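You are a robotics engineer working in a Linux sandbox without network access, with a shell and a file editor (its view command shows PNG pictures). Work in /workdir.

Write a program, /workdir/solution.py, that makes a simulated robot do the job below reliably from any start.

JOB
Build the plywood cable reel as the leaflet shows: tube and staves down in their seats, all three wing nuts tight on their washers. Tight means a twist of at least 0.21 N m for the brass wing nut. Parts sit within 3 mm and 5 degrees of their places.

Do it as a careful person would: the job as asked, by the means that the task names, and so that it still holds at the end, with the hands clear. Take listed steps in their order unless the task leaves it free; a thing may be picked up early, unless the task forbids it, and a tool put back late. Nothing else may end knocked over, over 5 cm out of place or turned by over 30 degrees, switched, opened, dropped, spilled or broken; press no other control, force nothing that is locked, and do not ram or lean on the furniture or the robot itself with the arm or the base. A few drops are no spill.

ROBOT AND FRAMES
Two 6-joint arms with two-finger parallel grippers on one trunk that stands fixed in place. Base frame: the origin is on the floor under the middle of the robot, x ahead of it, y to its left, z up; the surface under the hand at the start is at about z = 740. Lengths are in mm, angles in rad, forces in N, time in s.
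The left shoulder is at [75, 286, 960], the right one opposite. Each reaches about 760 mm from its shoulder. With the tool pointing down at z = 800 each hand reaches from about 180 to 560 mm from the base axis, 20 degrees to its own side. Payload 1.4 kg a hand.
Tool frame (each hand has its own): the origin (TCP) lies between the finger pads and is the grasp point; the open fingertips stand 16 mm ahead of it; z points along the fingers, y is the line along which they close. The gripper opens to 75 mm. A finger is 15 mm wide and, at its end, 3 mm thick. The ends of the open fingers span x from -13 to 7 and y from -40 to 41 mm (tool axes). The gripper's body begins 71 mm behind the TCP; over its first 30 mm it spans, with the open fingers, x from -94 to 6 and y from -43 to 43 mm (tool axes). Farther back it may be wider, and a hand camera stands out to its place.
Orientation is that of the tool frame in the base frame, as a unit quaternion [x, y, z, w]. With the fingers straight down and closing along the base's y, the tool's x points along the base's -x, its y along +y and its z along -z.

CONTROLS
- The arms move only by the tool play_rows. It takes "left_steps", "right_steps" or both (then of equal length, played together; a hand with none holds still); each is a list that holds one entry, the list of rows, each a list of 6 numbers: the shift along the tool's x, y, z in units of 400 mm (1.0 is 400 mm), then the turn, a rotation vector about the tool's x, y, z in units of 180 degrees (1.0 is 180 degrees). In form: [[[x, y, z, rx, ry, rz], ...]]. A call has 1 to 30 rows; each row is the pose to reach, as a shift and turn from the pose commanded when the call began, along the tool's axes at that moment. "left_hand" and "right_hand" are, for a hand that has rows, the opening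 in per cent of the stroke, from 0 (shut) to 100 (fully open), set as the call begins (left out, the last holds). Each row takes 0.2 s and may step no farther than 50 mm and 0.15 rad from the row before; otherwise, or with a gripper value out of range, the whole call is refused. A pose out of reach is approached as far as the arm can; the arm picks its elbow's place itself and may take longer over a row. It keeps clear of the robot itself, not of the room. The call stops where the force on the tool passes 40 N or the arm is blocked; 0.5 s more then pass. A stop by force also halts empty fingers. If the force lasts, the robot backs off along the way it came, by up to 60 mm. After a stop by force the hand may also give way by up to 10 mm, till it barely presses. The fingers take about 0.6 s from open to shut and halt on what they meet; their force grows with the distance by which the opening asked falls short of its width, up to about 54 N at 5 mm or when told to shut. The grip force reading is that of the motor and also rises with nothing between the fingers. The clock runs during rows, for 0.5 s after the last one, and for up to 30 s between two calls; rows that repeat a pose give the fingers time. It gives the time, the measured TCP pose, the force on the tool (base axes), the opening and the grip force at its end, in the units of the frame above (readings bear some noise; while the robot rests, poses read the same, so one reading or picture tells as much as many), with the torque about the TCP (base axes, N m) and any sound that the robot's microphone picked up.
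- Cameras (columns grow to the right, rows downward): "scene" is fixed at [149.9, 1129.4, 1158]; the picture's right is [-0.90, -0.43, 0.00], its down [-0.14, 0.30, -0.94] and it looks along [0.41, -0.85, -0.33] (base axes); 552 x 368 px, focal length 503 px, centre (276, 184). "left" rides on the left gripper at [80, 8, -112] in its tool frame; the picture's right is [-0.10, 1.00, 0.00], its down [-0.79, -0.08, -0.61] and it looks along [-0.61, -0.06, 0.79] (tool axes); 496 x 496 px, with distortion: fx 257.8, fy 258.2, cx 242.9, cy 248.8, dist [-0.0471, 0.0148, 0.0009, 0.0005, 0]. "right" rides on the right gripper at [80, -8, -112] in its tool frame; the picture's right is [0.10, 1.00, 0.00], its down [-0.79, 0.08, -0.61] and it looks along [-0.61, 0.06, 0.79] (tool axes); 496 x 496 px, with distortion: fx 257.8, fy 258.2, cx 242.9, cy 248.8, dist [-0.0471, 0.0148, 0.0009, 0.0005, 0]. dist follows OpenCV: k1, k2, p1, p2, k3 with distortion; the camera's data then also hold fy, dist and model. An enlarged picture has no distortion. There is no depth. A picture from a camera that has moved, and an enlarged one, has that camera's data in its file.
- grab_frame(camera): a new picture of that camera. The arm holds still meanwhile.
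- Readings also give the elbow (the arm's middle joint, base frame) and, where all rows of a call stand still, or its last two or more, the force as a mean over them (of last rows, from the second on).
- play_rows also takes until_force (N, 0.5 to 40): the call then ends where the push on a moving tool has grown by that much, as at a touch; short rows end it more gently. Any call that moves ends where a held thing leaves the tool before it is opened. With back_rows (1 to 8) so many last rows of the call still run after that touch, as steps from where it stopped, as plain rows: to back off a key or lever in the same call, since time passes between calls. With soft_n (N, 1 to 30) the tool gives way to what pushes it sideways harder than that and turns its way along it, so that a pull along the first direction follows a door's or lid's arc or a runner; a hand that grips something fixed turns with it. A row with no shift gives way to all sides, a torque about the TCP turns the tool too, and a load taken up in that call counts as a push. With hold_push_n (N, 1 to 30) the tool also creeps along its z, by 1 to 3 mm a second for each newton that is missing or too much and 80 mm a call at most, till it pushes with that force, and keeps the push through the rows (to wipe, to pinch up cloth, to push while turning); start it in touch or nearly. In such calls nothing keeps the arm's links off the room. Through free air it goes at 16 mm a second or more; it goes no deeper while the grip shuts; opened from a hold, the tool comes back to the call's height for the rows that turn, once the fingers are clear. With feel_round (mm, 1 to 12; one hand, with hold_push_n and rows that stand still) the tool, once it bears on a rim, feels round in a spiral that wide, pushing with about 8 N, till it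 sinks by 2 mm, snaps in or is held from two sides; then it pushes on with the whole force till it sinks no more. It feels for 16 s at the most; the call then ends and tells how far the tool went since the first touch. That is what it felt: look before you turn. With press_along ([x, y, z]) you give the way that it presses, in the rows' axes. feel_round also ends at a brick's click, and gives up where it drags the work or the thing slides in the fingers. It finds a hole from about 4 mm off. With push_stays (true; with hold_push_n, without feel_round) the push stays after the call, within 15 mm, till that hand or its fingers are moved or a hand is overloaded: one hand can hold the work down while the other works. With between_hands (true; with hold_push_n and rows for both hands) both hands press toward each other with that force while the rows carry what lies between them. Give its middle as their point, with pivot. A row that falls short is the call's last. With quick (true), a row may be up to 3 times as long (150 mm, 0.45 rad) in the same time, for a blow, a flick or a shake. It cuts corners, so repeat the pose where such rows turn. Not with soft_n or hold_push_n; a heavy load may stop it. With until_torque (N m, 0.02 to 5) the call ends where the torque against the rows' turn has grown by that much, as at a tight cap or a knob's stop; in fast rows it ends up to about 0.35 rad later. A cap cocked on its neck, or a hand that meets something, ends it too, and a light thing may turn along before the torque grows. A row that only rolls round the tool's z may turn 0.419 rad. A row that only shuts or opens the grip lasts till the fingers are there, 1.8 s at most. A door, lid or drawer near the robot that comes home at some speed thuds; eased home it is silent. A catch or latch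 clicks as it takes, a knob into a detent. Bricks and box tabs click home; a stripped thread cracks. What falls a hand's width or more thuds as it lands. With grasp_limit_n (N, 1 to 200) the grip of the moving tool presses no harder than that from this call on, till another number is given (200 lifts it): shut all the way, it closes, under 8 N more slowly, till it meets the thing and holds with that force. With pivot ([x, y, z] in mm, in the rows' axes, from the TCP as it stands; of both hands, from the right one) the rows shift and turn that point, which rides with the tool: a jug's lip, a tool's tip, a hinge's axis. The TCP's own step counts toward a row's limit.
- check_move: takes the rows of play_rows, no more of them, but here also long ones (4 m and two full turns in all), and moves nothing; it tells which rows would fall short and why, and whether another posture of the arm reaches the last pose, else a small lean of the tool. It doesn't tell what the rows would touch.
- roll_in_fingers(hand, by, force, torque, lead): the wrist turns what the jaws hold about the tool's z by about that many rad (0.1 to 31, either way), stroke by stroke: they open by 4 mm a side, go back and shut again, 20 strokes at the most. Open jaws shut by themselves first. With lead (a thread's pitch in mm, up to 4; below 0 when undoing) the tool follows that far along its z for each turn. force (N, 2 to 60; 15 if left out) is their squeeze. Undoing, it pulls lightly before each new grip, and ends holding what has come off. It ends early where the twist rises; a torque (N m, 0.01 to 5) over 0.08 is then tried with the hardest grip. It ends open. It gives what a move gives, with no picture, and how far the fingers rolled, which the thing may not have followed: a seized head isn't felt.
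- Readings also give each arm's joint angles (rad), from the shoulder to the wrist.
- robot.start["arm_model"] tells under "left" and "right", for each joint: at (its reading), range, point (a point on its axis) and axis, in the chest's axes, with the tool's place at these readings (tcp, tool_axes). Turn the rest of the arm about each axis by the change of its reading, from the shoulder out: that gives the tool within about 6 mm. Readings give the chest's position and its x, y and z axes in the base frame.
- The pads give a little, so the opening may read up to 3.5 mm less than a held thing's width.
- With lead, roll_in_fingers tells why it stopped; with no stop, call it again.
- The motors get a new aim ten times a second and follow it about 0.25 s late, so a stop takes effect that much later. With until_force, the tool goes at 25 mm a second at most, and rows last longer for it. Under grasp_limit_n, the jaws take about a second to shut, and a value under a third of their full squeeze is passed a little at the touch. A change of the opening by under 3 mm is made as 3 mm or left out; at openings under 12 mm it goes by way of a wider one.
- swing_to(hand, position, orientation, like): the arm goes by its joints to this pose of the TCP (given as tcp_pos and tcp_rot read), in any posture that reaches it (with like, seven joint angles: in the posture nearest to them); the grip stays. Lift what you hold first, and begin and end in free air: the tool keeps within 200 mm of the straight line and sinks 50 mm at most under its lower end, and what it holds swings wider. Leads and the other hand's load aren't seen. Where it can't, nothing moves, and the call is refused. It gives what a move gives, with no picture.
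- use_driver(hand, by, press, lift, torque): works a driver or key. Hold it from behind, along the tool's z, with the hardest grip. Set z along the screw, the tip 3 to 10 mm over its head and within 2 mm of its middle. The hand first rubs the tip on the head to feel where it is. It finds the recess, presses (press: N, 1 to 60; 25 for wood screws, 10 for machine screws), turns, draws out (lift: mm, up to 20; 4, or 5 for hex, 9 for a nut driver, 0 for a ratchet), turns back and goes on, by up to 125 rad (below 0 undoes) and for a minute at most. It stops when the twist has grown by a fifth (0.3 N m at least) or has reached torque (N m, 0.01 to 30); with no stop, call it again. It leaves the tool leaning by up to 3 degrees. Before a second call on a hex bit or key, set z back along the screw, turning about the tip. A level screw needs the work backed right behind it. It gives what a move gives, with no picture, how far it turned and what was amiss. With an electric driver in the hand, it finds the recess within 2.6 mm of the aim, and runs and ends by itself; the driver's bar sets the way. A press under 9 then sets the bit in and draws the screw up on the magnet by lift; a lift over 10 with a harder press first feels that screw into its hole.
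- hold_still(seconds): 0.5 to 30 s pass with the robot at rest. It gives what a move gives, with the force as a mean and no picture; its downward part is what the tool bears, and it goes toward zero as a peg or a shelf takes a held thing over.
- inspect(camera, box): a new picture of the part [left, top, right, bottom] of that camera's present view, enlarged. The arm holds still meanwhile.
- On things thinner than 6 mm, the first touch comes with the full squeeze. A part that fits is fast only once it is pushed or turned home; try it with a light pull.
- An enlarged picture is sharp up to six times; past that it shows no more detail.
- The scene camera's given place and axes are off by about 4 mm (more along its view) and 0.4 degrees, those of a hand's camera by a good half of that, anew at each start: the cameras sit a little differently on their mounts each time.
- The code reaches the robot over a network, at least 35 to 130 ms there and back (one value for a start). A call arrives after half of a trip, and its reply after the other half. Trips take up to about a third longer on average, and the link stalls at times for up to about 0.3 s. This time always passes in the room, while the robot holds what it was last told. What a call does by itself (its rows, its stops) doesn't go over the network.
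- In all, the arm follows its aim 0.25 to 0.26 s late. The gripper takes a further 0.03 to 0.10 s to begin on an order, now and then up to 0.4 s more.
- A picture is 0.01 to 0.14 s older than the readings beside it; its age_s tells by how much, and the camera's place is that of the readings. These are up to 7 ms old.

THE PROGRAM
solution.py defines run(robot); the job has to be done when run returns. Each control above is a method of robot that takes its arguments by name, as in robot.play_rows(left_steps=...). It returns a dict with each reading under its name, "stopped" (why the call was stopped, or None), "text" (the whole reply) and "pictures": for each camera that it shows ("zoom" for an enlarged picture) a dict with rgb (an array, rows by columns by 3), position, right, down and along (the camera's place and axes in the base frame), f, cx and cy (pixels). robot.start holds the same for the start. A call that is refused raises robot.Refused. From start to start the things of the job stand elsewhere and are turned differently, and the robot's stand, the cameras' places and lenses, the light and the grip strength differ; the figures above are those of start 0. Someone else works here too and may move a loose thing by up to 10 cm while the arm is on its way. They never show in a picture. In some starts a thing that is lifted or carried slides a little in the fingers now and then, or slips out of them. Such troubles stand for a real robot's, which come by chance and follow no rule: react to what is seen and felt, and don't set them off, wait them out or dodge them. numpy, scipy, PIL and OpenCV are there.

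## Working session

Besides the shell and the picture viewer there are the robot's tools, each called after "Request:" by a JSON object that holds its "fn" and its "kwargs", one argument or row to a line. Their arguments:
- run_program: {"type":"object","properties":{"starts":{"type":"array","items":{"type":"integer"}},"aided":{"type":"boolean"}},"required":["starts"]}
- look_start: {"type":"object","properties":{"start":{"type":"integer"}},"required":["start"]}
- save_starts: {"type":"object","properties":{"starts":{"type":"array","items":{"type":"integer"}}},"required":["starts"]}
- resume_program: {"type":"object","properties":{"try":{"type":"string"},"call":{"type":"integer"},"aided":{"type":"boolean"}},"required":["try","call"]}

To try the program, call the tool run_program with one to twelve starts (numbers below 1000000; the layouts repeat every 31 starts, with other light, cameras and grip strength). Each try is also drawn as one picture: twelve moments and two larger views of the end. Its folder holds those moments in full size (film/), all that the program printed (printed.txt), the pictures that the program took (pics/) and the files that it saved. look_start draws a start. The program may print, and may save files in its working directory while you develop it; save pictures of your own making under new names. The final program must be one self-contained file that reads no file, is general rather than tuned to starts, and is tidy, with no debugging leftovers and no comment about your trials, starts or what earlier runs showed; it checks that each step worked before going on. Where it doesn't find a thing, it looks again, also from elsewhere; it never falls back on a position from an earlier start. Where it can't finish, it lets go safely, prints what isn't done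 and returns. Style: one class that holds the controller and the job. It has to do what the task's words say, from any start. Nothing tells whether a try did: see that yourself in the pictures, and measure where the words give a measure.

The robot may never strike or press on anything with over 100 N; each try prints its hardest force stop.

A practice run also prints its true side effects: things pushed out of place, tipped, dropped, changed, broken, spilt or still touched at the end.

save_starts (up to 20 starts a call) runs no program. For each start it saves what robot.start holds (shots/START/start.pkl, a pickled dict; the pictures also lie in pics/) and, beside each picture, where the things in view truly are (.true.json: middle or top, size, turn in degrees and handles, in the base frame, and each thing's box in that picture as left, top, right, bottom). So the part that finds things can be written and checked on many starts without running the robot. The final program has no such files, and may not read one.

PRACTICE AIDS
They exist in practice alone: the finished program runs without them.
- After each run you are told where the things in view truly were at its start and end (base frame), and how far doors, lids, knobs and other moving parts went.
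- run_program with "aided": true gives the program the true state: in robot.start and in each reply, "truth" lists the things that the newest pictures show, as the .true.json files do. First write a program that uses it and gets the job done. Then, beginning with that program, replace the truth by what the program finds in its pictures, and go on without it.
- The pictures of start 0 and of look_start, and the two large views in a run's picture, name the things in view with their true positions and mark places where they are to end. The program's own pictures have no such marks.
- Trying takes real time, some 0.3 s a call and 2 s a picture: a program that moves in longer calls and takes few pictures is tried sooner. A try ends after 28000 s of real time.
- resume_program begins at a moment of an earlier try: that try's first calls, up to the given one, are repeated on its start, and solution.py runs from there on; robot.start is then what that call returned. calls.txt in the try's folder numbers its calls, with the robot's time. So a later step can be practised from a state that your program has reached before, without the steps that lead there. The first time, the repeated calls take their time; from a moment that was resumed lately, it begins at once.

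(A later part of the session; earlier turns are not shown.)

```bash
cd /workdir; cat src/c_vision.py src/d_estimate.py
```

```text
# ---------------------------------------------------------------- pictures

def make_view(camera, picture):
    """An undistorted picture with its pinhole model."""
    rgb, f, centre = picture["rgb"], picture["f"], np.array([picture["cx"], picture["cy"]])
    if "dist" in picture:
        lens = np.array([[f, 0, centre[0]], [0, picture["fy"], centre[1]], [0, 0, 1]])
        rgb = cv2.undistort(rgb, lens, np.array(picture["dist"], float), None, lens * [[1, 1, 1], [1, f / lens[1, 1], 1], [1, 1, 1]])
    return SimpleNamespace(camera=camera, rgb=rgb, f=f, centre=centre, size=np.array(rgb.shape[1::-1]),
                           smooth=cv2.GaussianBlur(rgb.astype(np.float32), (0, 0), 0.7), chamfer=None, colours=None)


def stated_pose(picture):
    T = shift(*picture["position"])
    T[:3, :3] = Rotation.from_matrix(np.array([picture["right"], picture["down"], picture["along"]]).T).as_matrix()
    return T


def project(view, points):
    return points[..., :2] / np.maximum(points[..., 2:], 5.0) * view.f + view.centre


def pixel_at(view, pixels):
    """Rows and columns of the pixels, and whether each shows the room rather than the robot or nothing."""
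    inside = ((pixels > 2) & (pixels < view.size - 3)).all(-1)
    column, row = np.moveaxis(np.clip(pixels + 0.5, 0, view.size - 1).astype(np.int32), -1, 0)
    return row, column, inside & ~view.hidden[row, column]


def colour_maps(view):
    """For each pixel, how much it looks like wood, blue paint, brass and bare steel."""
    if view.colours is None:
        rgb = view.smooth / view.white
        hue, saturation, value = cv2.split(cv2.cvtColor(rgb.astype(np.float32) + 0.02, cv2.COLOR_RGB2HSV))

        def ramp(x, none, full):
            return np.clip((x - none) / (full - none), 0, 1)

        view.colours = np.array([
            ramp(hue, 8, 18) * ramp(hue, 48, 42) * ramp(saturation, 0.18, 0.3) * ramp(value, 0.3, 0.5),
            ramp(hue, 190, 203) * ramp(hue, 245, 232) * ramp(saturation, 0.22, 0.36),
            ramp(hue, 36, 43) * ramp(hue, 80, 68) * ramp(saturation, 0.14, 0.3) * ramp(value, 0.3, 0.5),
            ramp(saturation, 0.24, 0.15) * ramp(value, 1.1, 1.35)])
    return view.colours


def chamfer_maps(view):
    """For each of eight directions, the distance from every pixel to the nearest edge of about that direction."""
    if view.chamfer is None:
        dx, dy = (cv2.Sobel(view.smooth, cv2.CV_32F, i, 1 - i) for i in (1, 0))
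        size = dx * dx + dy * dy
        strongest = size.argmax(-1)[..., None]
        dx, dy, size = (np.take_along_axis(a, strongest, -1)[..., 0] for a in (dx, dy, size))
        floor = max(14.0, 2.5 * np.sqrt(np.median(size)))
        edge = cv2.Canny(dx.astype(np.int16), dy.astype(np.int16), floor, 2 * floor, L2gradient=True) > 0
        direction = np.arctan2(dx, -dy) * 8 / PI
        view.chamfer = np.array([
            cv2.distanceTransform((~edge | (np.abs(wrap(direction - k, 8)) > 1.0)).astype(np.uint8), cv2.DIST_L2, 3)
            for k in range(8)])
    return view.chamfer


def facing(edges, eyes):
    """Which edges would show from eyes (in the shape's frame) if nothing stood before them."""
    place, _, a, b, _ = edges.transpose(1, 0, 2)
    sees_a, sees_b = eyes @ a.T > dot(a, place), eyes @ b.T > dot(b, place)
    return np.where(dot(a, b) < 0.8, sees_a | sees_b, sees_a ^ sees_b)


def distinct(view, edges, pose):
    """Which edges are not the faint lower edge of a side that shows as a mere line."""
    place, _, a, b, widths = edges.transpose(1, 0, 2)
    sight = invert(pose)[:3, 3] - place
    strips = widths[:, :2] * np.c_[dot(sight, a), dot(sight, b)] * view.f / dot(sight, sight)[:, None]
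    lower = np.minimum(a @ pose[:3, :3].T @ view.up, b @ pose[:3, :3].T @ view.up) < -0.7
    return ~lower | (strips.max(1) > np.maximum(4.0, 2.2 * view.f / norm(sight)))


def unblocked(starts, eye, shape):
    """Which straight lines from starts to eye (in the shape's frame) pass the shape by."""
    ray = eye - starts + 1e-9
    crossings = (np.array([shape.low, shape.high])[:, None] - starts) / ray
    enter, leave = np.maximum(crossings.min(0).max(1), 0), np.minimum(crossings.max(0).min(1), 1)
    near = leave > enter
    free = np.ones(len(starts), bool)
    if near.any():
        share = enter[near, None] + (leave - enter)[near, None] * np.linspace(0.02, 1, 48) ** 1.5
        free[near] = shape.distance(starts[near, None] + share[..., None] * ray[near, None]).min(1) > -0.1
    return free


def match(view, shape, edges, poses, tolerance):
    """How well the shape at each of the poses (in the camera's frame) explains the picture, and how much of it shows."""
    places = carry(poses, edges[:, 0])
    pixels = project(view, places)
    run = project(view, places + 0.1 * edges[:, 1] @ np.swapaxes(poses[:, :3, :3], 1, 2)) - pixels
    direction = np.rint(np.arctan2(run[..., 1], run[..., 0]) * 8 / PI).astype(int) % 8
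    row, column, shown = pixel_at(view, pixels)
    front = facing(edges, invert(poses)[:, :3, 3])
    reach = np.maximum(1.3, tolerance * view.f / np.maximum(places[..., 2], 20))
    close = 1 / (1 + (chamfer_maps(view)[direction, row, column] / reach) ** 2)
    seen = (front & shown).sum(1)
    score = (close * (front & shown)).sum(1) / (seen + 2)
    if shape.colour is not None:
        row, column, shown = pixel_at(view, project(view, carry(poses, shape.inside)))
        score *= 0.4 + 0.6 * (colour_maps(view)[shape.colour, row, column] * shown).sum(1) / (shown.sum(1) + 0.5)
    return score, seen / (front.sum(1) + 1e-9)


def colour_share(view, shape, pose, edges):
    """How much of what lies just inside the edges has the shape's colour."""
    if shape.colour is None:
        return 1.0
    depth = np.minimum(edges[:, 4, :2] / 2, 3.0)
    inner = edges[:, 0] - edges[:, 2] * depth[:, 1:] - edges[:, 3] * depth[:, :1]
    row, column, _ = pixel_at(view, project(view, carry(pose, inner)))
    maps = colour_maps(view)[:, row, column]
    return np.mean(1 - maps[:STEEL].max(0) if shape.colour == STEEL else maps[shape.colour])


def anneal(score, shape, spread, finest, rng, count=400):
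    """Searches the twists of the shape within the covariance spread for the one that scores best."""
    root = np.linalg.cholesky(spread + 1e-12 * np.eye(6))
    sample = shape.outline[::max(1, len(shape.outline) // 40)]
    motion = np.concatenate([np.broadcast_to(np.eye(3), (len(sample), 3, 3)), np.cross(sample[:, None], np.eye(3)).transpose(0, 2, 1)], 2) @ root
    sizes, axes = np.linalg.eigh(np.einsum("nij,nik->jk", motion, motion) / len(sample))
    sizes, root = np.sqrt(np.maximum(sizes, 1e-12)), root @ axes
    tolerance = max(finest, sizes.max() / 2.5)
    trials = rng.normal(size=(2 * count, 6))
    trials[0] = 0
    while True:
        scores = score(trials @ root.T, tolerance)
        order = np.argsort(0.004 * dot(trials, trials) - scores)
        if tolerance < 0.7 * finest:
            return root @ trials[order[0]], scores[order[0]]
        best = trials[order[:count // 10]]
        trials = best[(rng.random(count) ** 2 * len(best)).astype(int)]
        trials = np.vstack([best, trials + rng.normal(size=trials.shape) * np.minimum(0.5, 0.6 * tolerance / sizes)])
        tolerance *= 0.72


def edge_offsets(view, shape, edges, pose, reach):
    """Looks for each edge along its normal. Gives the pixels off, their slope for a twist, and which were found."""
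    place, tangent, a, b, _ = edges.transpose(1, 0, 2)
    R, eye = pose[:3, :3], invert(pose)[:3, 3]
    points = carry(pose, place)
    pixels = project(view, points)
    along = unit(project(view, points + 0.01 * tangent @ R.T) - pixels)
    across = along[:, ::-1] * [1, -1]
    sees_a, sees_b = dot(eye - place, a) > 0, dot(eye - place, b) > 0
    higher = (a - b) @ R.T @ view.up
    own_a = np.where(sees_a & sees_b, higher > 0, sees_a)
    inward = -np.where(own_a[:, None], b, a)
    across *= np.sign(dot(project(view, points + 0.01 * inward @ R.T) - pixels, across) + 1e-15)[:, None]
    steps = np.arange(-np.ceil(reach) - 1, np.ceil(reach) + 1.1, 0.5)
    grid = (pixels[:, None] + steps[:, None] * across[:, None]).astype(np.float32)
    profile = sum(cv2.remap(view.smooth, *np.moveaxis(grid + np.float32(k * along[:, None]), -1, 0), cv2.INTER_LINEAR,
                            borderMode=cv2.BORDER_REPLICATE) for k in (-1, 0, 1)) / 3
    rise = profile[:, 2:] - profile[:, :-2]
    steps, strength = steps[1:-1], norm(rise)
    weight = np.sqrt(strength) * np.exp(-0.5 * (steps / (0.6 * reach)) ** 2)
    if shape.colour is not None:
        signed = (sees_a ^ sees_b) | (np.abs(higher) > 0.5)
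        weight *= np.where(signed[:, None] & (rise @ TINTS[shape.colour] < 0), 0.4, 1.0)
    peak = (strength[:, 1:-1] >= strength[:, :-2]) & (strength[:, 1:-1] > strength[:, 2:]) & (strength[:, 1:-1] > 5)
    index, each = (weight[:, 1:-1] * peak).argmax(1) + 1, np.arange(len(edges))
    before, top, after = (strength[each, index + k] for k in (-1, 0, 1))
    offsets = steps[index] + 0.25 * (before - after) / np.minimum(before - 2 * top + after, -1e-6)
    pull = np.c_[across, -dot(across, points[:, :2]) / points[:, 2]] * (view.f / points[:, 2:]) @ R
    return offsets, np.c_[pull, np.cross(place, pull)], peak.any(1)


def fit_edges(view, shape, edges, pose, spread, start, reach):
    """The twist from pose that lays the edges on those of the picture, its information, and the share that fits."""
    prior, estimate = np.linalg.inv(spread), start
    grain = np.hypot(0.5, 0.12 * view.f / norm(spot(pose, shape.centre)))
    for reach in np.geomspace(max(reach, 3 * grain), 3 * grain, 4):
        offsets, slope, found = edge_offsets(view, shape, edges, pose @ twist(estimate), reach)
        known, step = untwist(invert(pose @ twist(estimate)) @ pose), np.zeros(6)
        for scale in (reach / 2, reach / 3, reach / 4):
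            miss = offsets - slope @ step
            weight = found / (1 + (miss / scale) ** 2) ** 2 / grain ** 2 / max(1.0, np.sqrt(len(edges) / 12))
            information = slope.T @ (slope * weight[:, None])
            step = np.linalg.solve(information + prior, slope.T @ (weight * offsets) + prior @ known)
        estimate = untwist(twist(estimate) @ twist(step))
    return estimate, information, found & (np.abs(offsets - slope @ step) < 1.6 * grain)


# ---------------------------------------------------------------- the controller and the job

class Trouble(Exception):
    """A step did not work."""


# A joint truly stands at its reading plus six terms: offset, flex under weight, gain, backlash against the motor,
# backlash against weight, and a rest that changes as the arm moves.
JOINT_ERROR_SPREAD = np.array([[30, 30, 35, 40, 40, 60], [0.1, 3, 4, 6, 6, 6], [10] * 6, [2, 1.5, 1.5, 1.5, 1.5, 1.5],
                               [0.1, 3, 2, 2, 2, 2], [1.0, 1.0, 1.2, 1.5, 1.5, 1.5]]) / 1000
MIDDLE_JOINTS = np.array([0, 0.4, 0.2, 0.7, 0, 0])
# Per joint, the lead of the command: bias, friction, friction per N m of weight, share of the load's pull.
LAG_GUESS = np.array([[0, 0.005, 0, 1], [0, 0.003, 0.0024, 1], [0, 0.006, 0.002, 1], [0, 0.011, 0, 1], [0, 0.008, 0, 1],
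                      [0, 0.010, 0, 1]])
LAG_SPREAD = np.array([[0.003, 0.003, 0.0005, 0.3]] * 6)
DEAD_STEP = np.array([0.0005, 0.0005, 0.0005, 0.0008, 0.0008, 0.0012])
PICTURE_NOISE = np.array([0.1, 0.1, 0.1, 0.001, 0.001, 0.001])
# Heading, radius, height, lean and roll of the tool.
SURVEY_STATIONS = {
    "left": [(-0.55, 320, 1000, 0.15, 0.3), (-0.35, 450, 1030, 0.6, -0.2), (-0.1, 390, 1010, 0.35, 0.0),
             (0.45, 440, 1030, 0.6, 0.3), (0.6, 310, 1000, 0.15, -0.3)],
    "right": [(0.3, 320, 1000, 0.15, -0.3), (0.3, 450, 1030, 0.6, 0.2), (0.85, 450, 1020, 0.5, 0.0),
              (-0.1, 440, 1030, 0.6, -0.3), (-0.2, 310, 1000, 0.15, 0.3)]}
KINDS = {"reel": reel_shape, "top": top_shape, "stave": stave_shape, "hub": hub_shape, "tube": tube_shape,
         "washer": washer_shape, "board": board_shape, "nut": nut_shape}


class ReelBuilder:
    """Keeps one joint estimate of the arms' errors and the things' poses, and builds the reel with it."""

    def __init__(self, robot):
        self.robot = robot
        self.rng = np.random.default_rng(0)
        self.shapes = {kind: make() for kind, make in KINDS.items()}
        self.covariance = np.zeros((0, 0))
        self.nodes, self.things, self.arms, self.lenses, self.whites = {}, {}, {}, {}, {}
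        for hand, side in SIDE.items():
            self.anchor(hand + " base", None, shift(60, 300 * side, 960), [5, 5, 4, 0.01, 0.014, 0.005])
            self.anchor(hand + " camera", hand, camera_mount(hand), [1.5, 1.5, 1.5, 0.003, 0.003, 0.003])
            q = self.joint_reading(robot.start, hand)
            self.arms[hand] = SimpleNamespace(
                base=shift(60, 300 * side, 960), q=q, command=q, synced=True, way=np.zeros(6), held=None,
                opening=robot.start[hand + "_opening"], errors=np.zeros((6, 6)), at=self.extend(36),
                lag=LAG_GUESS.copy(), lag_spread=np.array([np.diag(row ** 2) for row in LAG_SPREAD]))
            self.covariance[self.arms[hand].at, self.arms[hand].at] = np.diag(JOINT_ERROR_SPREAD.ravel() ** 2)
        self.anchor("scene camera", None, stated_pose(robot.start["pictures"]["scene"]), [3, 3, 6, 0.005, 0.005, 0.005])
        for camera, picture in robot.start["pictures"].items():
            self.lenses[camera] = make_view(camera, picture)

    # ------------------------------------------------------------ the estimate

    def extend(self, count):
        self.covariance = np.pad(self.covariance, (0, count))
        return slice(len(self.covariance) - count, len(self.covariance))

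    def anchor(self, name, parent, pose, spread):
        """Starts the estimate of a pose over its parent afresh; spread is a covariance or six deviations."""
        at = self.nodes[name].at if name in self.nodes else self.extend(6)
        self.nodes[name] = SimpleNamespace(parent=parent, pose=pose, at=at)
        self.covariance[at] = self.covariance[:, at] = 0
        self.covariance[at, at] = spread if np.ndim(spread) == 2 else np.diag(np.square(spread))

    def loosen(self, name, spread):
        at = self.nodes[name].at
        self.covariance[at, at] += spread

    def error_terms(self, hand, q):
        arm = self.arms[hand]
        torque = sum(weight_torques(q, *self.load(hand)))
        return np.stack(np.broadcast_arrays(1.0, torque, q - MIDDLE_JOINTS, arm.way, np.tanh(torque / 0.05), 1.0), -2)

    def true_joints(self, hand, q):
        return q + (self.error_terms(hand, q) * self.arms[hand].errors).sum(-2)

    def load(self, hand):
        """The mass in the hand, and its place in the tool's frame."""
        name = self.arms[hand].held
        if name is None:
            return 0.0, np.zeros(3)
        return self.things[name].shape.mass, spot(self.nodes[name].pose, self.things[name].shape.centre)

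    def linearised(self, name):
        """The pose of a hand, camera or thing in the room, and how its twist follows the estimate's errors."""
        if name is None:
            return EYE, np.zeros((6, len(self.covariance)))
        if name in SIDE:
            arm = self.arms[name]
            terms = self.error_terms(name, arm.q)
            q = arm.q + (terms * arm.errors).sum(0)
            parent, own, at = name + " base", arm_frames(q)[6], arm.at
            effect = (arm_screws(q)[:, None] * terms).reshape(6, 36)
        else:
            node = self.nodes[name]
            parent, own, at, effect = node.parent, node.pose, node.at, np.eye(6)
        pose, slope = self.linearised(parent)
        slope = adjoint(invert(own)) @ slope
        slope[:, at] += effect
        return pose @ own, slope

    def pose(self, name):
        return self.linearised(name)[0]

    def centre(self, name):
        return spot(self.pose(name), self.things[name].shape.centre)

    def relative(self, name, frame):
        (pose, slope), (frame_pose, frame_slope) = self.linearised(name), self.linearised(frame)
        pose = invert(frame_pose) @ pose
        return pose, slope - adjoint(invert(pose)) @ frame_slope

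    def reparent(self, name, parent):
        """Lets the thing ride with another parent from now on."""
        pose, slope = self.relative(name, parent)
        node = self.nodes[name]
        node.parent, node.pose = parent, pose
        self.covariance[node.at] = slope @ self.covariance
        self.covariance[:, node.at] = self.covariance @ slope.T

    def absorb(self, name, frame, measured, information):
        """Corrects the estimate by a measured pose of a thing in a frame."""
        noise = np.diag(PICTURE_NOISE ** 2)
        information = information @ np.linalg.inv(np.eye(6) + noise @ information)
        applied = np.zeros(len(self.covariance))
        for _ in range(3):
            pose, slope = self.relative(name, frame)
            lever = self.covariance @ slope.T
            gain = lever @ np.linalg.solve(np.eye(6) + information @ slope @ lever, information)
            step = gain @ (untwist(invert(pose) @ measured) + slope @ applied) - applied
            applied += step
            for node in self.nodes.values():
                node.pose = node.pose @ twist(step[node.at])
            for arm in self.arms.values():
                arm.errors += step[arm.at].reshape(6, 6)
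        self.covariance -= gain @ lever.T
        self.covariance = (self.covariance + self.covariance.T) / 2

    def set_joints(self, hand, q):
        """Notes new joint readings; the farther a joint has turned, the less is known of its unexplained error."""
        arm = self.arms[hand]
        moved = np.abs(q - arm.q)
        keep = np.exp(-(moved + 0.3 * moved.max()) / 0.4 - 0.03 * np.minimum(moved / 0.003, 1))
        at = np.arange(arm.at.stop - 6, arm.at.stop)
        self.covariance[at] *= keep[:, None]
        self.covariance[:, at] *= keep
        self.covariance[at, at] += (1 - keep ** 2) * JOINT_ERROR_SPREAD[5] ** 2
        arm.errors[5] *= keep
        arm.q = q

    @staticmethod
    def joint_reading(reply, hand):
        side = SIDE[hand]
        q = (np.delete(reply[hand + "_joint angles"], 2) - np.array([0, 0, PI / 2, 0, PI / 2, 0])) * [-side, 1, 1, 1, side, -side]
        tool = shift(60, 300 * side, 960) @ arm_frames(q)[6]
        slope = tool[:3, :3] @ arm_screws(q)[:3]
        return q + slope.T @ np.linalg.solve(slope @ slope.T + 350.0 ** 2 * np.eye(3) / 4, reply[hand + "_tcp_pos"] - tool[:3, 3])
```

```bash
cd /workdir; cat src/e_look.py src/f_move.py src/g_plan.py src/h_job.py src/z_dev.py dev/t_survey.py
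```

```text
    # ------------------------------------------------------------ looking

    def shoot(self, camera, points=None):
        """Takes a picture; with points of the room, an enlarged one of just these."""
        if points is None:
            picture = self.robot.grab_frame(camera=camera)["pictures"][camera]
        else:
            lens = self.lenses[camera]
            pixels = np.clip(project(lens, carry(invert(self.pose(camera + " camera")), points)), 0, lens.size)
            low, high = pixels.min(0) - 12, pixels.max(0) + 12
            half = lens.size / 2 * np.clip(((high - low) / lens.size).max(), 1 / 5, 1)
            middle = np.clip((low + high) / 2, half, lens.size - half)
            frame = [int(x) for x in (*(middle - half), *(middle + half))]
            picture = self.robot.inspect(camera=camera, box=frame)["pictures"]["zoom"]
        view = make_view(camera, picture)
        if camera in SIDE:
            arm = self.arms[camera]
            self.set_joints(camera, arm_joints(invert(arm.base) @ stated_pose(picture) @ invert(camera_mount(camera))))
        view.joints = {hand: (arm.q, arm.way) for hand, arm in self.arms.items()}
        self.orient(view)
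        view.hidden = self.robot_mask(view)
        if points is None:
            self.whites[camera] = self.table_colour(view)
        view.white = self.whites[camera]
        return view

    def orient(self, view):
        view.pose = self.pose(view.camera + " camera")
        view.up = view.pose[2, :3]

    def revisit(self, views):
        """Yields earlier pictures, each with the estimate set to the posture in which it was taken."""
        present = {hand: (arm.q, arm.way) for hand, arm in self.arms.items()}

        def assume(joints):
            for hand, (q, way) in joints.items():
                self.set_joints(hand, q)
                self.arms[hand].way = way

        try:
            for view in views:
                assume(view.joints)
                self.orient(view)
                yield view
        finally:
            assume(present)

    def robot_mask(self, view):
        mask = np.zeros(view.size[::-1], np.uint8)
        for hand, arm in self.arms.items():
            tool = invert(view.pose) @ self.pose(hand)
            for piece in gripper_pieces(arm.opening):
                corners = carry(tool, piece)
                if corners[:, 2].max() > 10:
                    cv2.fillConvexPoly(mask, cv2.convexHull(np.clip(project(view, corners), -3e4, 3e4).astype(np.int32)), 1)
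            if hand != view.camera:
                balls = self.arm_balls(hand, self.true_joints(hand, arm.q)[None], arm.opening)[0]
                balls = balls[balls[:, 3] > 8.9]
                for place, radius in zip(carry(invert(view.pose), balls[:, :3]), balls[:, 3]):
                    if place[2] > radius:
                        cv2.circle(mask, project(view, place).astype(int).tolist(), int(radius * view.f / place[2]), 1, -1)
        grow = 2 * int(np.clip(view.f / 90, 3, 16)) + 1
        return cv2.dilate(mask, np.ones((grow, grow), np.uint8)) > 0

    def table_colour(self, view):
        """The colour of the bare table, which the camera's cast and brightness are judged by."""
        x, y = np.meshgrid(np.arange(320, 760, 10.0), np.arange(-450, 700, 10.0))
        row, column, shown = pixel_at(view, project(view, carry(invert(view.pose), np.c_[x.ravel(), y.ravel(), np.full(x.size, TABLE)])))
        if shown.sum() < 50:
            return self.whites.get(view.camera, np.median(view.smooth, axis=(0, 1)))
        colours = view.smooth[row[shown], column[shown]]
        grey = colours[np.ptp(colours, axis=1) < 0.3 * colours.max(1)]
        return np.median(grey if len(grey) > 30 else colours, axis=0)

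    def visible_edges(self, view, name, shape, pose):
        """The edges of the shape, at a pose in the camera's frame, that nothing known hides."""
        edges = shape.edges[facing(shape.edges, invert(pose)[:3, 3]) & distinct(view, shape.edges, pose)]
        edges = edges[pixel_at(view, project(view, carry(pose, edges[:, 0])))[2]]
        blockers = [(shape, pose)] + [(thing.shape, invert(view.pose) @ self.pose(other))
                                      for other, thing in self.things.items() if other != name and not thing.lost]
        for blocker, where in blockers:
            starts = carry(invert(where) @ pose, edges[:, 0] + 0.25 * (edges[:, 2] + edges[:, 3]))
            edges = edges[unblocked(starts, invert(where)[:3, 3], blocker)]
        return edges

    def measure(self, view, name, shape, pose, spread):
        """Fits the shape near a pose in the camera's frame. Gives None where too little of it is in sight."""
        edges = self.visible_edges(view, name, shape, pose)
        if len(edges) < 12:
            return None
        scale = view.f / norm(spot(pose, shape.centre))
        lever = np.c_[np.ones((1, 3)), np.full((1, 3), shape.radius * 0.7)]
        about = adjoint(shift(*-shape.centre))
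        doubt = np.sqrt(np.linalg.eigvalsh(lever.T * (about @ spread @ about.T) * lever).max())
        estimate = np.zeros(6)
        if doubt * scale > 2.5 and doubt > 0.7:
            sample = shape.edges if np.trace(spread[3:, 3:]) > 0.2 ** 2 else edges
            sample = sample[self.rng.permutation(len(sample))[:260]]
            estimate = anneal(lambda twists, tolerance: match(view, shape, sample, pose @ twist(twists), tolerance)[0],
                              shape, spread, max(0.5, 1.5 / scale), self.rng)[0]
            edges = self.visible_edges(view, name, shape, pose @ twist(estimate))
            if len(edges) < 12:
                return SimpleNamespace(quality=0.0, surprise=0.0, count=0, edges=edges, good=np.zeros(len(edges), bool), pose=pose)
        estimate, information, good = fit_edges(view, shape, edges, pose, spread, estimate, np.clip(2 * doubt * scale, 3, 7))
        fitted = pose @ twist(estimate)
        quality = good.mean() * np.clip(0.3 + 1.4 * colour_share(view, shape, fitted, edges), 0, 1)
        return SimpleNamespace(pose=fitted, twist=estimate, information=information, edges=edges, good=good,
                               count=good.sum(), quality=quality, surprise=estimate @ np.linalg.solve(spread, estimate))

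    def observe(self, view, name, slack=None):
        """Corrects the estimate by what the picture shows of a thing, allowing for the covariance slack if need be.

        Gives True where the thing is seen, False where it should be and is not, None where it is hidden.
        """
        shape, frame = self.things[name].shape, view.camera + " camera"
        self.orient(view)
        pose, slope = self.relative(name, frame)
        spread = slope @ self.covariance @ slope.T + np.diag(PICTURE_NOISE ** 2)
        fit, extra = self.measure(view, name, shape, pose, spread), 0.0
        if fit is None:
            return None
        if slack is not None and (fit.quality < 0.8 or fit.surprise > 20):
            wider = self.measure(view, name, shape, pose, spread + slack)
            if wider and (wider.quality > fit.quality + 0.08 or fit.surprise > 30):
                fit, extra = wider, slack
        self.note_fit(view, name, fit)
        if fit.quality < 0.5 or fit.surprise > 45:
            return None if len(fit.edges) < 30 else False
        self.loosen(name, extra)
        known = np.linalg.solve(spread + extra, fit.twist)
        measured = fit.pose @ twist(np.linalg.solve(fit.information + 0.02 * np.linalg.inv(spread + extra), known))
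        self.absorb(name, frame, measured, fit.information)
        return True

    def note_fit(self, view, name, fit):
        pass

    def room_spread(self, name, pose, level, height, tilt, yaw):
        """The covariance of a thing at a pose whose centre may be off by these deviations in the room's axes."""
        shape = self.shapes[name.split()[0]]
        A = adjoint(invert(pose) @ shift(*spot(pose, shape.centre)))
        return A @ np.diag(np.square([level, level, height, tilt, tilt, yaw])) @ A.T

    def register(self, name, pose, spread):
        kind = name.split()[0]
        self.things[name] = SimpleNamespace(kind=kind, shape=self.shapes[kind], lost=False, seat=None)
        self.anchor(name, None, pose, spread)

    # ------------------------------------------------------------ finding things

    def likely_places(self, views, name, rest, floor, count, near=None, reach=np.inf):
        """Poses on a level surface at which the pictures agree on the colour of a thing of this shape."""
        shape = self.shapes[name.split()[0]]
        xs, ys = np.arange(120, 860, 4.0), np.arange(-640, 900, 4.0)
        if near is not None:
            xs, ys = (axis[np.abs(axis - middle) < reach + shape.radius] for axis, middle in zip((xs, ys), near))
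        grid = np.stack(np.meshgrid(xs, ys, indexing="ij"), -1)
        inside, around = (carry(rest, points) for points in (shape.inside, shape.around))
        heights = np.unique(np.round(inside[:, 2] / 30), return_inverse=True)[1]
        levels = np.array([inside[heights == i, 2].mean() for i in range(heights.max() + 1)])
        around = around[np.abs(around[:, 2, None] - levels).min(1) < 6]
        layers = []
        for level in levels:
            points = np.dstack([grid, np.full(grid.shape[:2], floor + level)]).reshape(-1, 3)
            votes, voters = np.zeros(len(points)), np.full(len(points), 0.3)
            for view in views:
                row, column, shown = pixel_at(view, project(view, carry(invert(view.pose), points)))
                votes += shown * colour_maps(view)[shape.colour, row, column]
                voters += shown
            for other, thing in self.things.items():
                if other != name and not thing.lost:
                    votes[thing.shape.distance(carry(invert(self.pose(other)), points)) < min(4, level - 1)] = 0
            layers.append((votes / voters).reshape(grid.shape[:2]).astype(np.float32) ** 1.5)
        size = int(shape.radius / 4) + 6
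        yaws = np.arange(0, shape.period or 0.1, PI / 12) if shape.radius > 30 and shape.period > 3 else np.zeros(1)
        scores = np.zeros((len(yaws),) + grid.shape[:2])
        for i, yaw in enumerate(yaws):
            kernels = np.zeros((len(levels), 2 * size + 1, 2 * size + 1), np.float32)
            for points, weight in ((inside, 1.0), (around, -0.6)):
                cells = np.rint(carry(turn("z", yaw), points - [*spot(rest, shape.centre)[:2], 0])[:, :2] / 4).astype(int) + size
                np.add.at(kernels, (np.abs(points[:, 2, None] - levels).argmin(1), *cells.T), weight / max(1, len(points)))
            scores[i] = sum(cv2.filter2D(a, -1, k, borderType=cv2.BORDER_CONSTANT) for a, k in zip(layers, kernels))
        best = ndimage.gaussian_filter(scores.max(0), 0.7)
        peaks = np.argwhere((best == ndimage.maximum_filter(best, max(5, int(shape.radius / 7)))) & (best > 0.03))
        peaks = peaks[np.argsort(-best[tuple(peaks.T)])[:count]]
        centred = shift(*-spot(rest, shape.centre)[:2]) @ rest
        return [shift(*grid[i, j], floor) @ turn("z", yaws[scores[:, i, j].argmax()]) @ centred for i, j in peaks]

    def best_views(self, views, name, pose, count):
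        """The pictures that show most of a thing at a pose."""
        shape = self.shapes[name.split()[0]]
        merits = []
        for view in views:
            seen = invert(view.pose) @ pose
            share = len(self.visible_edges(view, name, shape, seen)) / max(1, facing(shape.edges, invert(seen)[:3, 3]).sum())
            steep = 0.4 + abs(unit(view.pose[:3, 3] - pose[:3, 3])[2])
            merits.append(share ** 2 * steep * view.f / norm(spot(seen, shape.centre)) * (share > 0.3))
        return [views[i] for i in np.argsort(merits)[::-1][:count] if merits[i] > 0.25 * max(merits)]

    def try_place(self, views, name, pose, level, height, tilt):
        """Fits a thing of unknown turn near a pose to the pictures that show it best. Gives the quality and the pose."""
        shape = self.shapes[name.split()[0]]
        views = self.best_views(views, name, pose, 2)
        if not views:
            return 0.0, pose
        edges = shape.edges[self.rng.permutation(len(shape.edges))[:300]]
        finest = max(0.5, 1.5 * norm(views[0].pose[:3, 3] - pose[:3, 3]) / views[0].f)

        def score(poses, tolerance, edges=edges):
            results = [match(view, shape, edges, invert(view.pose) @ poses, tolerance) for view in views]
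            return sum(value * np.minimum(1, 2.5 * share) for value, share in results)

        def turned(pose):
            middle = shift(*spot(pose, shape.centre))
            poses = middle @ turn("z", np.arange(0, shape.period, 0.05)) @ invert(middle) @ pose
            return poses[score(poses, 2.5 * finest).argmax()] if shape.period else pose

        symmetric = shape.period < 3
        yaw = 0.002 if symmetric else 0.25 if shape.radius > 30 else 1.8
        spread = self.room_spread(name, pose, level, height, tilt, yaw)
        pose = pose @ twist(anneal(lambda x, tolerance: score(pose @ twist(x), tolerance), shape, spread, finest, self.rng, 250)[0])
        if symmetric and shape.period:
            poses = pose @ turn("z", np.arange(0, shape.period, 0.025))
            pose = poses[score(poses, 1.5 * finest, shape.edges).argmax()]
        spread = self.room_spread(name, pose, 2.5, max(1.5, height / 2), max(0.015, tilt / 3), 0.04)
        fits = [self.measure(view, name, shape, invert(view.pose) @ pose, spread) for view in views]
        qualities = [fit.quality if fit else 0.0 for fit in fits]
        best = int(np.argmax(qualities))
        if qualities[best] > 0:
            pose = pose @ invert(invert(views[best].pose) @ pose) @ fits[best].pose
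        return (max(qualities) + np.mean(qualities)) / 2, pose

    # ------------------------------------------------------------ moving

    def solve(self, hand, tools, near=None):
        """The joint readings at which the tool truly stands at a pose, or roughly so at each of many."""
        arm = self.arms[hand]
        true = arm_joints(invert(self.nodes[hand + " base"].pose) @ tools)
        q = true - (self.true_joints(hand, MIDDLE_JOINTS) - MIDDLE_JOINTS)
        if true.size < 1000:
            for _ in range(2):
                q = q + true - self.true_joints(hand, q)
        return q

    def lag_terms(self, hand, q, way):
        """What the command must lead a joint by is made of a bias, friction, friction from weight, and the load's pull."""
        own, carried = weight_torques(q, *self.load(hand))
        return np.stack(np.broadcast_arrays(1.0, way, way * np.abs(own + carried), -carried / STIFFNESS), -1)

    def commands(self, hand, path):
        """The joint commands that bring the soft joints along a path of readings, and the way that each last turns."""
        arm = self.arms[hand]
        ways, way, last = [], arm.way, arm.q
        for q in path:
            turning = np.abs(q - last) > DEAD_STEP
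            way, last = np.where(turning, np.sign(q - last), way), np.where(turning, q, last)
            ways.append(way)
        return path + dot(self.lag_terms(hand, path, np.array(ways)), arm.lag), way

    def play(self, paths, hold=1, free=True, opening=None, **options):
        """Moves the hands along paths of joint readings. In free air the joints' lag is learned from the outcome."""
        plans = {hand: self.commands(hand, np.array(path)) for hand, path in paths.items()}
        rows = {}
        for hand, (commands, _) in plans.items():
            rows[hand], last = [], self.arms[hand].command
            for q in commands:
                step = untwist(invert(arm_frames(last)[6]) @ arm_frames(q)[6])
                pieces = int(max(norm(step[:3]) / 48, norm(step[3:]) / 0.143)) + 1
                rows[hand] += [last + (q - last) * (i + 1) / pieces for i in range(pieces)]
                last = q
        length = max(map(len, rows.values())) + hold
        rows = {hand: np.array(joints + joints[-1:] * (length - len(joints))) for hand, joints in rows.items()}
        if opening is not None:
            options.update({hand + "_hand": float(np.clip(opening / 0.75, 0, 100)) for hand in paths})
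        for first in range(0, length, 30):
            for hand, joints in rows.items():
                arm, joints = self.arms[hand], joints[first:first + 30]
                steps = untwist(invert(arm_frames(arm.command)[6]) @ arm_frames(joints)[6])
                options[hand + "_steps"] = [(steps / [400, 400, 400, PI, PI, PI]).tolist()]
                arm.command = joints[-1]
            reply = self.robot.play_rows(**options)
            self.read(reply)
            if reply["stopped"] or "out of reach" in reply["text"]:
                for hand in paths:
                    self.arms[hand].command, self.arms[hand].synced = self.arms[hand].q, False
                raise Trouble("the move was cut short: " + (reply["stopped"] or "out of reach"))
        for hand, (_, way) in plans.items():
            self.arms[hand].way = way
            if free:
                self.learn_lag(hand, paths[hand][-1])

    def read(self, reply):
        for hand, arm in self.arms.items():
            q = self.joint_reading(reply, hand)
            arm.moved = np.abs(q - arm.q)
            if arm.moved.max() > 0.0012:
                self.set_joints(hand, q)
            else:
                arm.q = q
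            arm.opening = reply[hand + "_opening"]

    def learn_lag(self, hand, goal):
        arm = self.arms[hand]
        terms = self.lag_terms(hand, arm.q, arm.way)
        for j in range(6):
            change = min(arm.moved[j], 0.3) / 0.3
            arm.lag_spread[j] += np.diag(np.square([0.0007 + 0.0015 * change, 0.0007 + 0.001 * change, 0, 0]))
            lever = arm.lag_spread[j] @ terms[j]
            gain = lever / (terms[j] @ lever + (0.0006 + 0.003 * change) ** 2)
            arm.lag[j] += gain * np.clip(arm.command[j] - arm.q[j] - terms[j] @ arm.lag[j], -0.1, 0.1)
            arm.lag_spread[j] -= np.outer(gain, lever)
        arm.lag[:, 1] = np.clip(arm.lag[:, 1], -0.004, 0.025)

    def resync(self, hand):
        """After a stop the robot's own command is unknown; a swing to where the hand stands sets it again."""
        arm = self.arms[hand]
        command = self.commands(hand, arm.q[None])[0][0]
        tool = arm.base @ arm_frames(command)[6]
        try:
            reply = self.robot.swing_to(hand=hand, position=tool[:3, 3].tolist(),
                                        orientation=Rotation.from_matrix(tool[:3, :3]).as_quat().tolist())
        except self.robot.Refused:
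            return
        self.read(reply)
        arm.command, arm.synced = (arm.q, False) if reply["stopped"] else (command, True)

    def paced(self, corners, first=12.0, last=8.0, fastest=42.0):
        """Rows along straight lines in joint space, short near both ends; a radian counts as 330 mm."""
        fine = np.vstack([corners[:1]] + [np.linspace(a, b, 21)[1:] for a, b in zip(corners, corners[1:])])
        tools = arm_frames(fine)[6]
        steps = untwist(invert(tools[:-1]) @ tools[1:])
        along = np.r_[0, np.cumsum(np.maximum(norm(steps[:, :3]), 330 * norm(steps[:, 3:])) + 1e-6)]
        rate = 1 / np.minimum(np.minimum(first + along, last + (along[-1] - along)), fastest)
        time = np.r_[0, np.cumsum(np.diff(along) * (rate[1:] + rate[:-1]) / 2)]
        moments = np.linspace(0, time[-1], int(time[-1] + 0.7) + 2)[1:] if time[-1] > 1 else time[-1:]
        return np.array([np.interp(moments, time, joint) for joint in fine.T]).T

    # ------------------------------------------------------------ planning

    def arm_balls(self, hand, true, opening):
        """Balls (x, y, z, radius) in the room that cover the arm, for each of many true joint positions."""
        base = self.nodes[hand + " base"].pose
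        frames = [base @ frame for frame in arm_frames(true)]
        gripper = gripper_balls(hand, opening)
        places = [carry(frames[6], gripper[:, :3])] + [spot(frames[i], np.array(at))[:, None] for i, at, _ in ARM_BALLS]
        radii = np.r_[gripper[:, 3], [radius for _, _, radius in ARM_BALLS]]
        return np.dstack([np.concatenate(places, 1), np.tile(radii, (len(true), 1))])

    # ------------------------------------------------------------ the job

    def survey_pictures(self):
        """Pictures of the whole table, from both hands high above it and from the scene camera."""
        views = []
        for stations in zip(*SURVEY_STATIONS.values()):
            paths = {}
            for hand, (heading, radius, height, lean, roll) in zip(SURVEY_STATIONS, stations):
                goal = arm_joints(pointing(polar(radius, heading, height - 960), heading, lean, roll))
                paths[hand] = self.paced(np.array([self.arms[hand].q, goal]), 30, 15)
            self.play(paths, opening=75)
            views += [self.shoot(hand) for hand in SIDE]
        return views + [self.shoot("scene")]



# ================================================================ development harness (not part of the final program)
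import os, pickle, time, json, traceback
np.set_printoptions(precision=2, suppress=True, linewidth=220)
cv2.setNumThreads(1)


class Recorder:
    def __init__(self, robot):
        self.real, self.start, self.Refused = robot, robot.start, robot.Refused
        self.log, self.n, self.t, self.truth, self.shots, self.last = [], 0, 0.0, None, 0, robot.start

    def __getattr__(self, name):
        def call(**k):
            self.n += 1
            r = getattr(self.real, name)(**k)
            e = dict(r)
            e['pictures'] = {c: {a: b for a, b in p.items() if a != 'rgb'} for c, p in r.get('pictures', {}).items()}
            self.shots += len(e['pictures'])
            self.log.append((name, k, e))
            self.t = r.get('t', self.t)
            self.truth = r.get('truth', self.truth)
            if 'left_tcp_pos' in r: self.last = r
            if r.get('stopped'): print('   STOP', self.n, r['stopped'])
            if name == 'play_rows':
                extra = [l for l in r['text'].split('\n') if not l.startswith(('left_', 'right_', 'chest', 't:')) and 'allow a turn' not in l and l.strip()]
                if extra: print('   TEXT', self.n, ' | '.join(extra)[:260])
            return r
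        return call


class Dev(ReelBuilder):
    def __init__(self, robot):
        super().__init__(robot)
        self.fits = []

    def say(self, *a):
        print('[%d %.0fs]' % (self.robot.n, self.robot.t), *a, flush=True)

    def shoot(self, camera, points=None):
        view = super().shoot(camera, points)
        view.n, view.shot = self.robot.n, self.robot.shots
        return view

    def note_fit(self, view, name, fit):
        self.fits.append(dict(n=view.n, shot=view.shot, name=name, camera=view.camera, quality=fit.quality, surprise=fit.surprise, pose=fit.pose, cam=view.pose,
                              px=project(view, carry(fit.pose, fit.edges[:, 0])).astype(np.float32), good=fit.good, info=getattr(fit, 'information', None),
                              joints=view.joints, load={h: self.load(h) for h in SIDE}))

    def dump(self):
        start = {k: v for k, v in self.robot.start.items()}
        pickle.dump(dict(start=start, log=self.robot.log, fits=self.fits), open('log.pkl', 'wb'))

    def snapshot(self, tag=''):
        state = {k: v for k, v in self.__dict__.items() if k not in ('robot', 'shapes', 'fits', 'things')}
        state['things'] = {n: SimpleNamespace(**{k: v for k, v in vars(t).items() if k != 'shape'}) for n, t in self.things.items()}
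        state['lenses'] = {c: SimpleNamespace(f=v.f, centre=v.centre, size=v.size) for c, v in self.lenses.items()}
        pickle.dump(state, open('snap_%04d.pkl' % self.robot.n, 'wb'))
        self.say('SNAP', tag)

    @classmethod
    def restore(cls, robot, path):
        self = cls.__new__(cls)
        self.__dict__.update(pickle.load(open(path, 'rb')))
        self.robot, self.fits = robot, []
        self.shapes = {kind: make() for kind, make in KINDS.items()}
        for t in self.things.values(): t.shape = self.shapes[t.kind]
        robot.n = int(path[-8:-4])
        return self


def run(robot):
    b = Dev(Recorder(robot))
    try:
        b.survey_pictures()
        for h in SIDE: print(h, b.arms[h].lag[:, :2].T*1000)
    finally:
        b.dump()
```

View /workdir/start0/pics/000_scene.png

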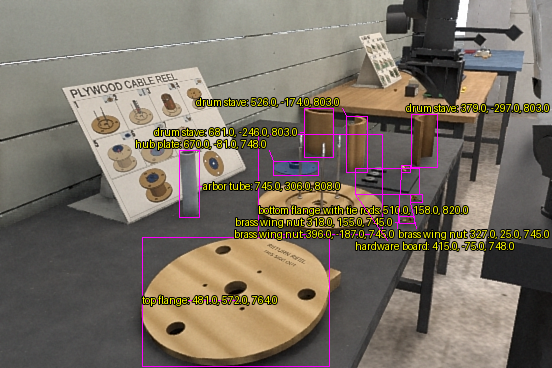

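```bash
cd /workdir; ls runs runs/009_start0 runs/009_start0/pics; cat dev/shp.py dev/dims.py dev/mont.py; cat shots/0/pics/000_scene.true.json | head -c 1500
```

```text
runs:
003_start4
004_start4
005_start10
005_start13
005_start4
005_start5
005_start6
005_start7
006_start2
006_start20
006_start6
006_start8
007_start4
008_start4
009_start0
009_start12
009_start26
009_start5

runs/009_start0:
calls.txt
film
film.png
log.pkl
pics
printed.txt
solution.py

runs/009_start0/pics:
000_left.json
000_left.png
000_right.json
000_right.png
000_scene.json
000_scene.png
002_left.json
002_left.png
003_right.json
003_right.png
006_left.json
006_left.png
007_right.json
007_right.png
009_left.json
009_left.png
010_right.json
010_right.png
013_left.json
013_left.png
014_right.json
014_right.png
016_left.json
016_left.png
017_right.json
017_right.png
018_scene.json
018_scene.png
import time,sys
sys.path.insert(0,'/workdir/dev')
for f in ('a_geo','b_shapes','c_vision'): exec(compile(open(f'/workdir/src/{f}.py').read(),f,'exec'))
import json,glob,pickle,os
from mont import mont
np.set_printoptions(precision=2,suppress=True,linewidth=200)
def loadpic(f):
    p=json.load(open(f[:-4]+'.json')); p['rgb']=cv2.imread(f)[:,:,::-1].copy(); return p
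def loadview(f):
    p=loadpic(f); v=make_view('x',p); v.T=stated_pose(p); v.hidden=np.zeros(v.rgb.shape[:2],bool); v.up=v.T[2,:3]; v.white=np.array([100,100,100.]); return v
def vis_edges(v,sh,Z):
    eye=invert(Z)[:3,3]; e=sh.edges[facing(sh.edges,eye)&distinct(v,sh.edges,Z)]
    e=e[pixel_at(v,project(v,carry(Z,e[:,0])))[2]]
    return e[unblocked(e[:,0]+.25*(e[:,2]+e[:,3]),eye,sh)]
def draw(v,Z,e,good=None,k=2,im=None):
    if im is None: im=cv2.resize(v.rgb,None,fx=k,fy=k,interpolation=cv2.INTER_CUBIC)
    for i,u in enumerate(project(v,carry(Z,e[:,0]))):
        cv2.circle(im,tuple(int(x*4) for x in ((u+.5)*k-.5)),5,(0,255,0) if good is None or good[i] else (255,0,0),-1,cv2.LINE_AA,2)
    return im
exec(open('/workdir/dev/shp.py').read())
rng=np.random.default_rng(0)
def truth(start):
    out={}
    for f in glob.glob(f'/workdir/shots/{start}/pics/*.true.json'):
        d=json.load(open(f))
        for t in (d if isinstance(d,list) else d.get('things',d)): out[(t['name'],tuple(t['centre']))]=t
    return list(out.values())
def first_fit(v,sh,Z,S):
    e=sh.edges[::2]
    x,s=anneal(lambda X,tol: match(v,sh,e,Z@twist(X),tol)[0],sh,S,.6,rng)
    if getattr(sh,'scan',0):
        Z=Z@twist(x); e=vis_edges(v,sh,Z); x,H,good=fit_edges(v,sh,e,Z,S,np.zeros(6),6); Z=Z@twist(x)
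        Zs=Z@turn('z',np.radians(np.arange(120))); Z=Zs[match(v,sh,sh.edges,Zs,1.5)[0].argmax()]; x=np.zeros(6)
    e=vis_edges(v,sh,Z@twist(x))
    if len(e)<30: return None,0
    x,H,good=fit_edges(v,sh,e,Z,S*4,x,6); return Z@twist(x),good.mean()
def solve_dims(make,dims,free,items,iters=4,eps=.05):
    """make(dims)->shape; items=[(view,Z)]"""
    for it in range(iters):
        sh=make(dims); D=[]
        for k in free:
            d=dict(dims); d[k]+=eps; s2=make(d); tr=cKDTree(np.c_[s2.edges[:,0],s2.edges[:,2]*3,s2.edges[:,3]*3]); D.append((s2,tr))
        rows=[]
        for i,(v,Z) in enumerate(items):
            e=vis_edges(v,sh,Z); grain=np.hypot(.5,.12*v.f/norm(spot(Z,sh.centre)))
            off,sl,found=edge_offsets(v,sh,e,Z,(5 if it<2 else 3)*grain)
            cols=[]
            for s2,tr in D:
                dd,j=tr.query(np.c_[e[:,0],e[:,2]*3,e[:,3]*3]); dp=s2.edges[j,0]-e[:,0]; dp-=e[:,1]*dot(dp,e[:,1])[:,None]
                cols.append(np.where(norm(dp)<4*eps,dot(sl[:,:3],dp)/eps,0))
            rows.append((off/grain,sl/grain,np.array(cols).T/grain,found))
        xs=[np.zeros(6)]*len(items); p=np.zeros(len(free))
        for k in range(6):
            H=np.eye(len(free))*.3; g=np.zeros(len(free)); st=[]
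            for (o,A,B,f),x in zip(rows,xs):
                r=o-A@x-B@p; w=f/(1+(r/(2 if it<2 else 1))**2)**2
                Ai=np.linalg.inv(A.T@(A*w[:,None])+np.diag([.01]*3+[100]*3)); C=A.T@(B*w[:,None]); a=A.T@(w*o)
                H+=B.T@(B*w[:,None])-C.T@Ai@C; g+=B.T@(w*o)-C.T@Ai@a; st.append((Ai,C,a))
            p=np.linalg.solve(H,g); xs=[Ai@(a-C@p) for Ai,C,a in st]
        items=[(v,Z@twist(x)) for (v,Z),x in zip(items,xs)]
        for k,d in zip(free,p): dims[k]+=d
    print({k:(round(dims[k],2),round(s,2)) for k,s in zip(free,np.sqrt(np.diag(np.linalg.inv(H))))})
    return items
import sys,cv2,numpy as np,os
def mont(ims,cols=3,out='/workdir/v/a.png',size=None,labels=None):
    L=[]
    for i,im in enumerate(ims):
        lab=labels[i] if labels else None
        if isinstance(im,str):
            lab=lab or (im.split('/')[-3][-7:]+' '+os.path.basename(im)[:-4] if im.count('/')>1 else im); im=cv2.imread(im)
        else: im=np.ascontiguousarray(im[:,:,::-1]) if im.ndim==3 else cv2.cvtColor(im,cv2.COLOR_GRAY2BGR)
        if size: im=cv2.resize(im,None,fx=size/im.shape[1],fy=size/im.shape[1],interpolation=cv2.INTER_AREA if size<im.shape[1] else cv2.INTER_CUBIC)
        if lab: cv2.putText(im,str(lab),(4,14),0,0.45,(0,255,255),1)
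        L.append(im)
    H=max(i.shape[0] for i in L);W=max(i.shape[1] for i in L)
    cols=min(cols,len(L));rows=-(-len(L)//cols)
    g=np.zeros((rows*H,cols*W,3),np.uint8)
    for i,im in enumerate(L): g[i//cols*H:i//cols*H+im.shape[0],i%cols*W:i%cols*W+im.shape[1]]=im
    cv2.imwrite(out,g)
if __name__=='__main__':
    mont(sys.argv[3:],int(sys.argv[1]),size=int(sys.argv[2]) or None)
{"time_s": 0.0, "things": [{"name": "bottom flange with tie rods", "centre": [510.0, 158.0, 820.0], "size": [268.0, 268.0, 159.0], "yaw": -94.0, "tilt": 0, "foot_top_z": [740.0, 899.0], "box": [258, 134, 382, 234]}, {"name": "arbor tube", "centre": [745.0, 306.0, 808.0], "size": [32.0, 32.0, 136.0], "yaw": 45.0, "tilt": 0, "foot_top_z": [740.0, 876.0], "box": [179, 150, 199, 217]}, {"name": "drum stave", "centre": [379.0, -297.0, 803.0], "size": [40.0, 125.0, 126.0], "yaw": -9.0, "tilt": 0, "foot_top_z": [740.0, 866.0], "box": [411, 114, 437, 167]}, {"name": "drum stave", "centre": [526.0, -174.0, 803.0], "size": [40.0, 125.0, 126.0], "yaw": -172.0, "tilt": 0, "foot_top_z": [740.0, 866.0], "box": [346, 116, 367, 172]}, {"name": "drum stave", "centre": [681.0, -246.0, 803.0], "size": [40.0, 125.0, 126.0], "yaw": 61.0, "tilt": 0, "foot_top_z": [740.0, 866.0], "box": [304, 108, 333, 157]}, {"name": "top flange", "centre": [481.0, 572.0, 764.0], "size": [268.0, 268.0, 18.0], "yaw": 161.0, "tilt": 9, "foot_top_z": [732.0, 796.0], "box": [142, 237, 329, 366]}, {"name": "hub plate", "centre": [670.0, -81.0, 748.0], "size": [122.0, 124.0, 16.0], "yaw": 108.0, "tilt": 0, "foot_top_z": [740.0, 756.0], "box": [273, 161, 318, 175]}, {"name": "wide washer", "centre": [450.0, -31.0, 757.0], "size": [23.0, 22.0, 2.0], "yaw": -90.0, "tilt": 0, "foot_top_z": [756.0, 758.0]}, {"name": "wide washer", "centre":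 [450.0, -119.0, 757.0], "size": [23.0, 22.0, 2.0], "yaw": -90.0, "tilt": 0, "foot_top
```

```bash
cd /workdir; python3 dev/mont.py 5 380 runs/009_start0/pics/0{02,06,09,13,16}_left.png runs/009_start0/pics/0{03,07,10,14,17}_right.png; cat runs/009_start0/calls.txt | cut -c1-150; cat runs/009_start0/pics/002_left.json
```

```text
1 2.8 s play_rows
2 2.9 s grab_frame
3 3.0 s grab_frame
4 5.5 s play_rows
5 5.6 s grab_frame
6 5.7 s grab_frame
7 8.1 s play_rows
8 8.2 s grab_frame
9 8.3 s grab_frame
10 11.6 s play_rows
11 11.7 s grab_frame
12 11.8 s grab_frame
13 14.5 s play_rows
14 14.6 s grab_frame
15 14.7 s grab_frame
16 14.8 s grab_frame
{"position": [272.4, 204.6, 1098.0], "right": [0.8087, 0.5854, 0.058], "down": [0.3781, -0.5928, 0.7112], "along": [0.4506, -0.5532, -0.7006], "f": 257.8, "cx": 242.9, "cy": 248.8, "fy": 258.2, "dist": [-0.0471, 0.0148, 0.0009, 0.0005, 0], "model": "radial", "age_s": 0.027}
```

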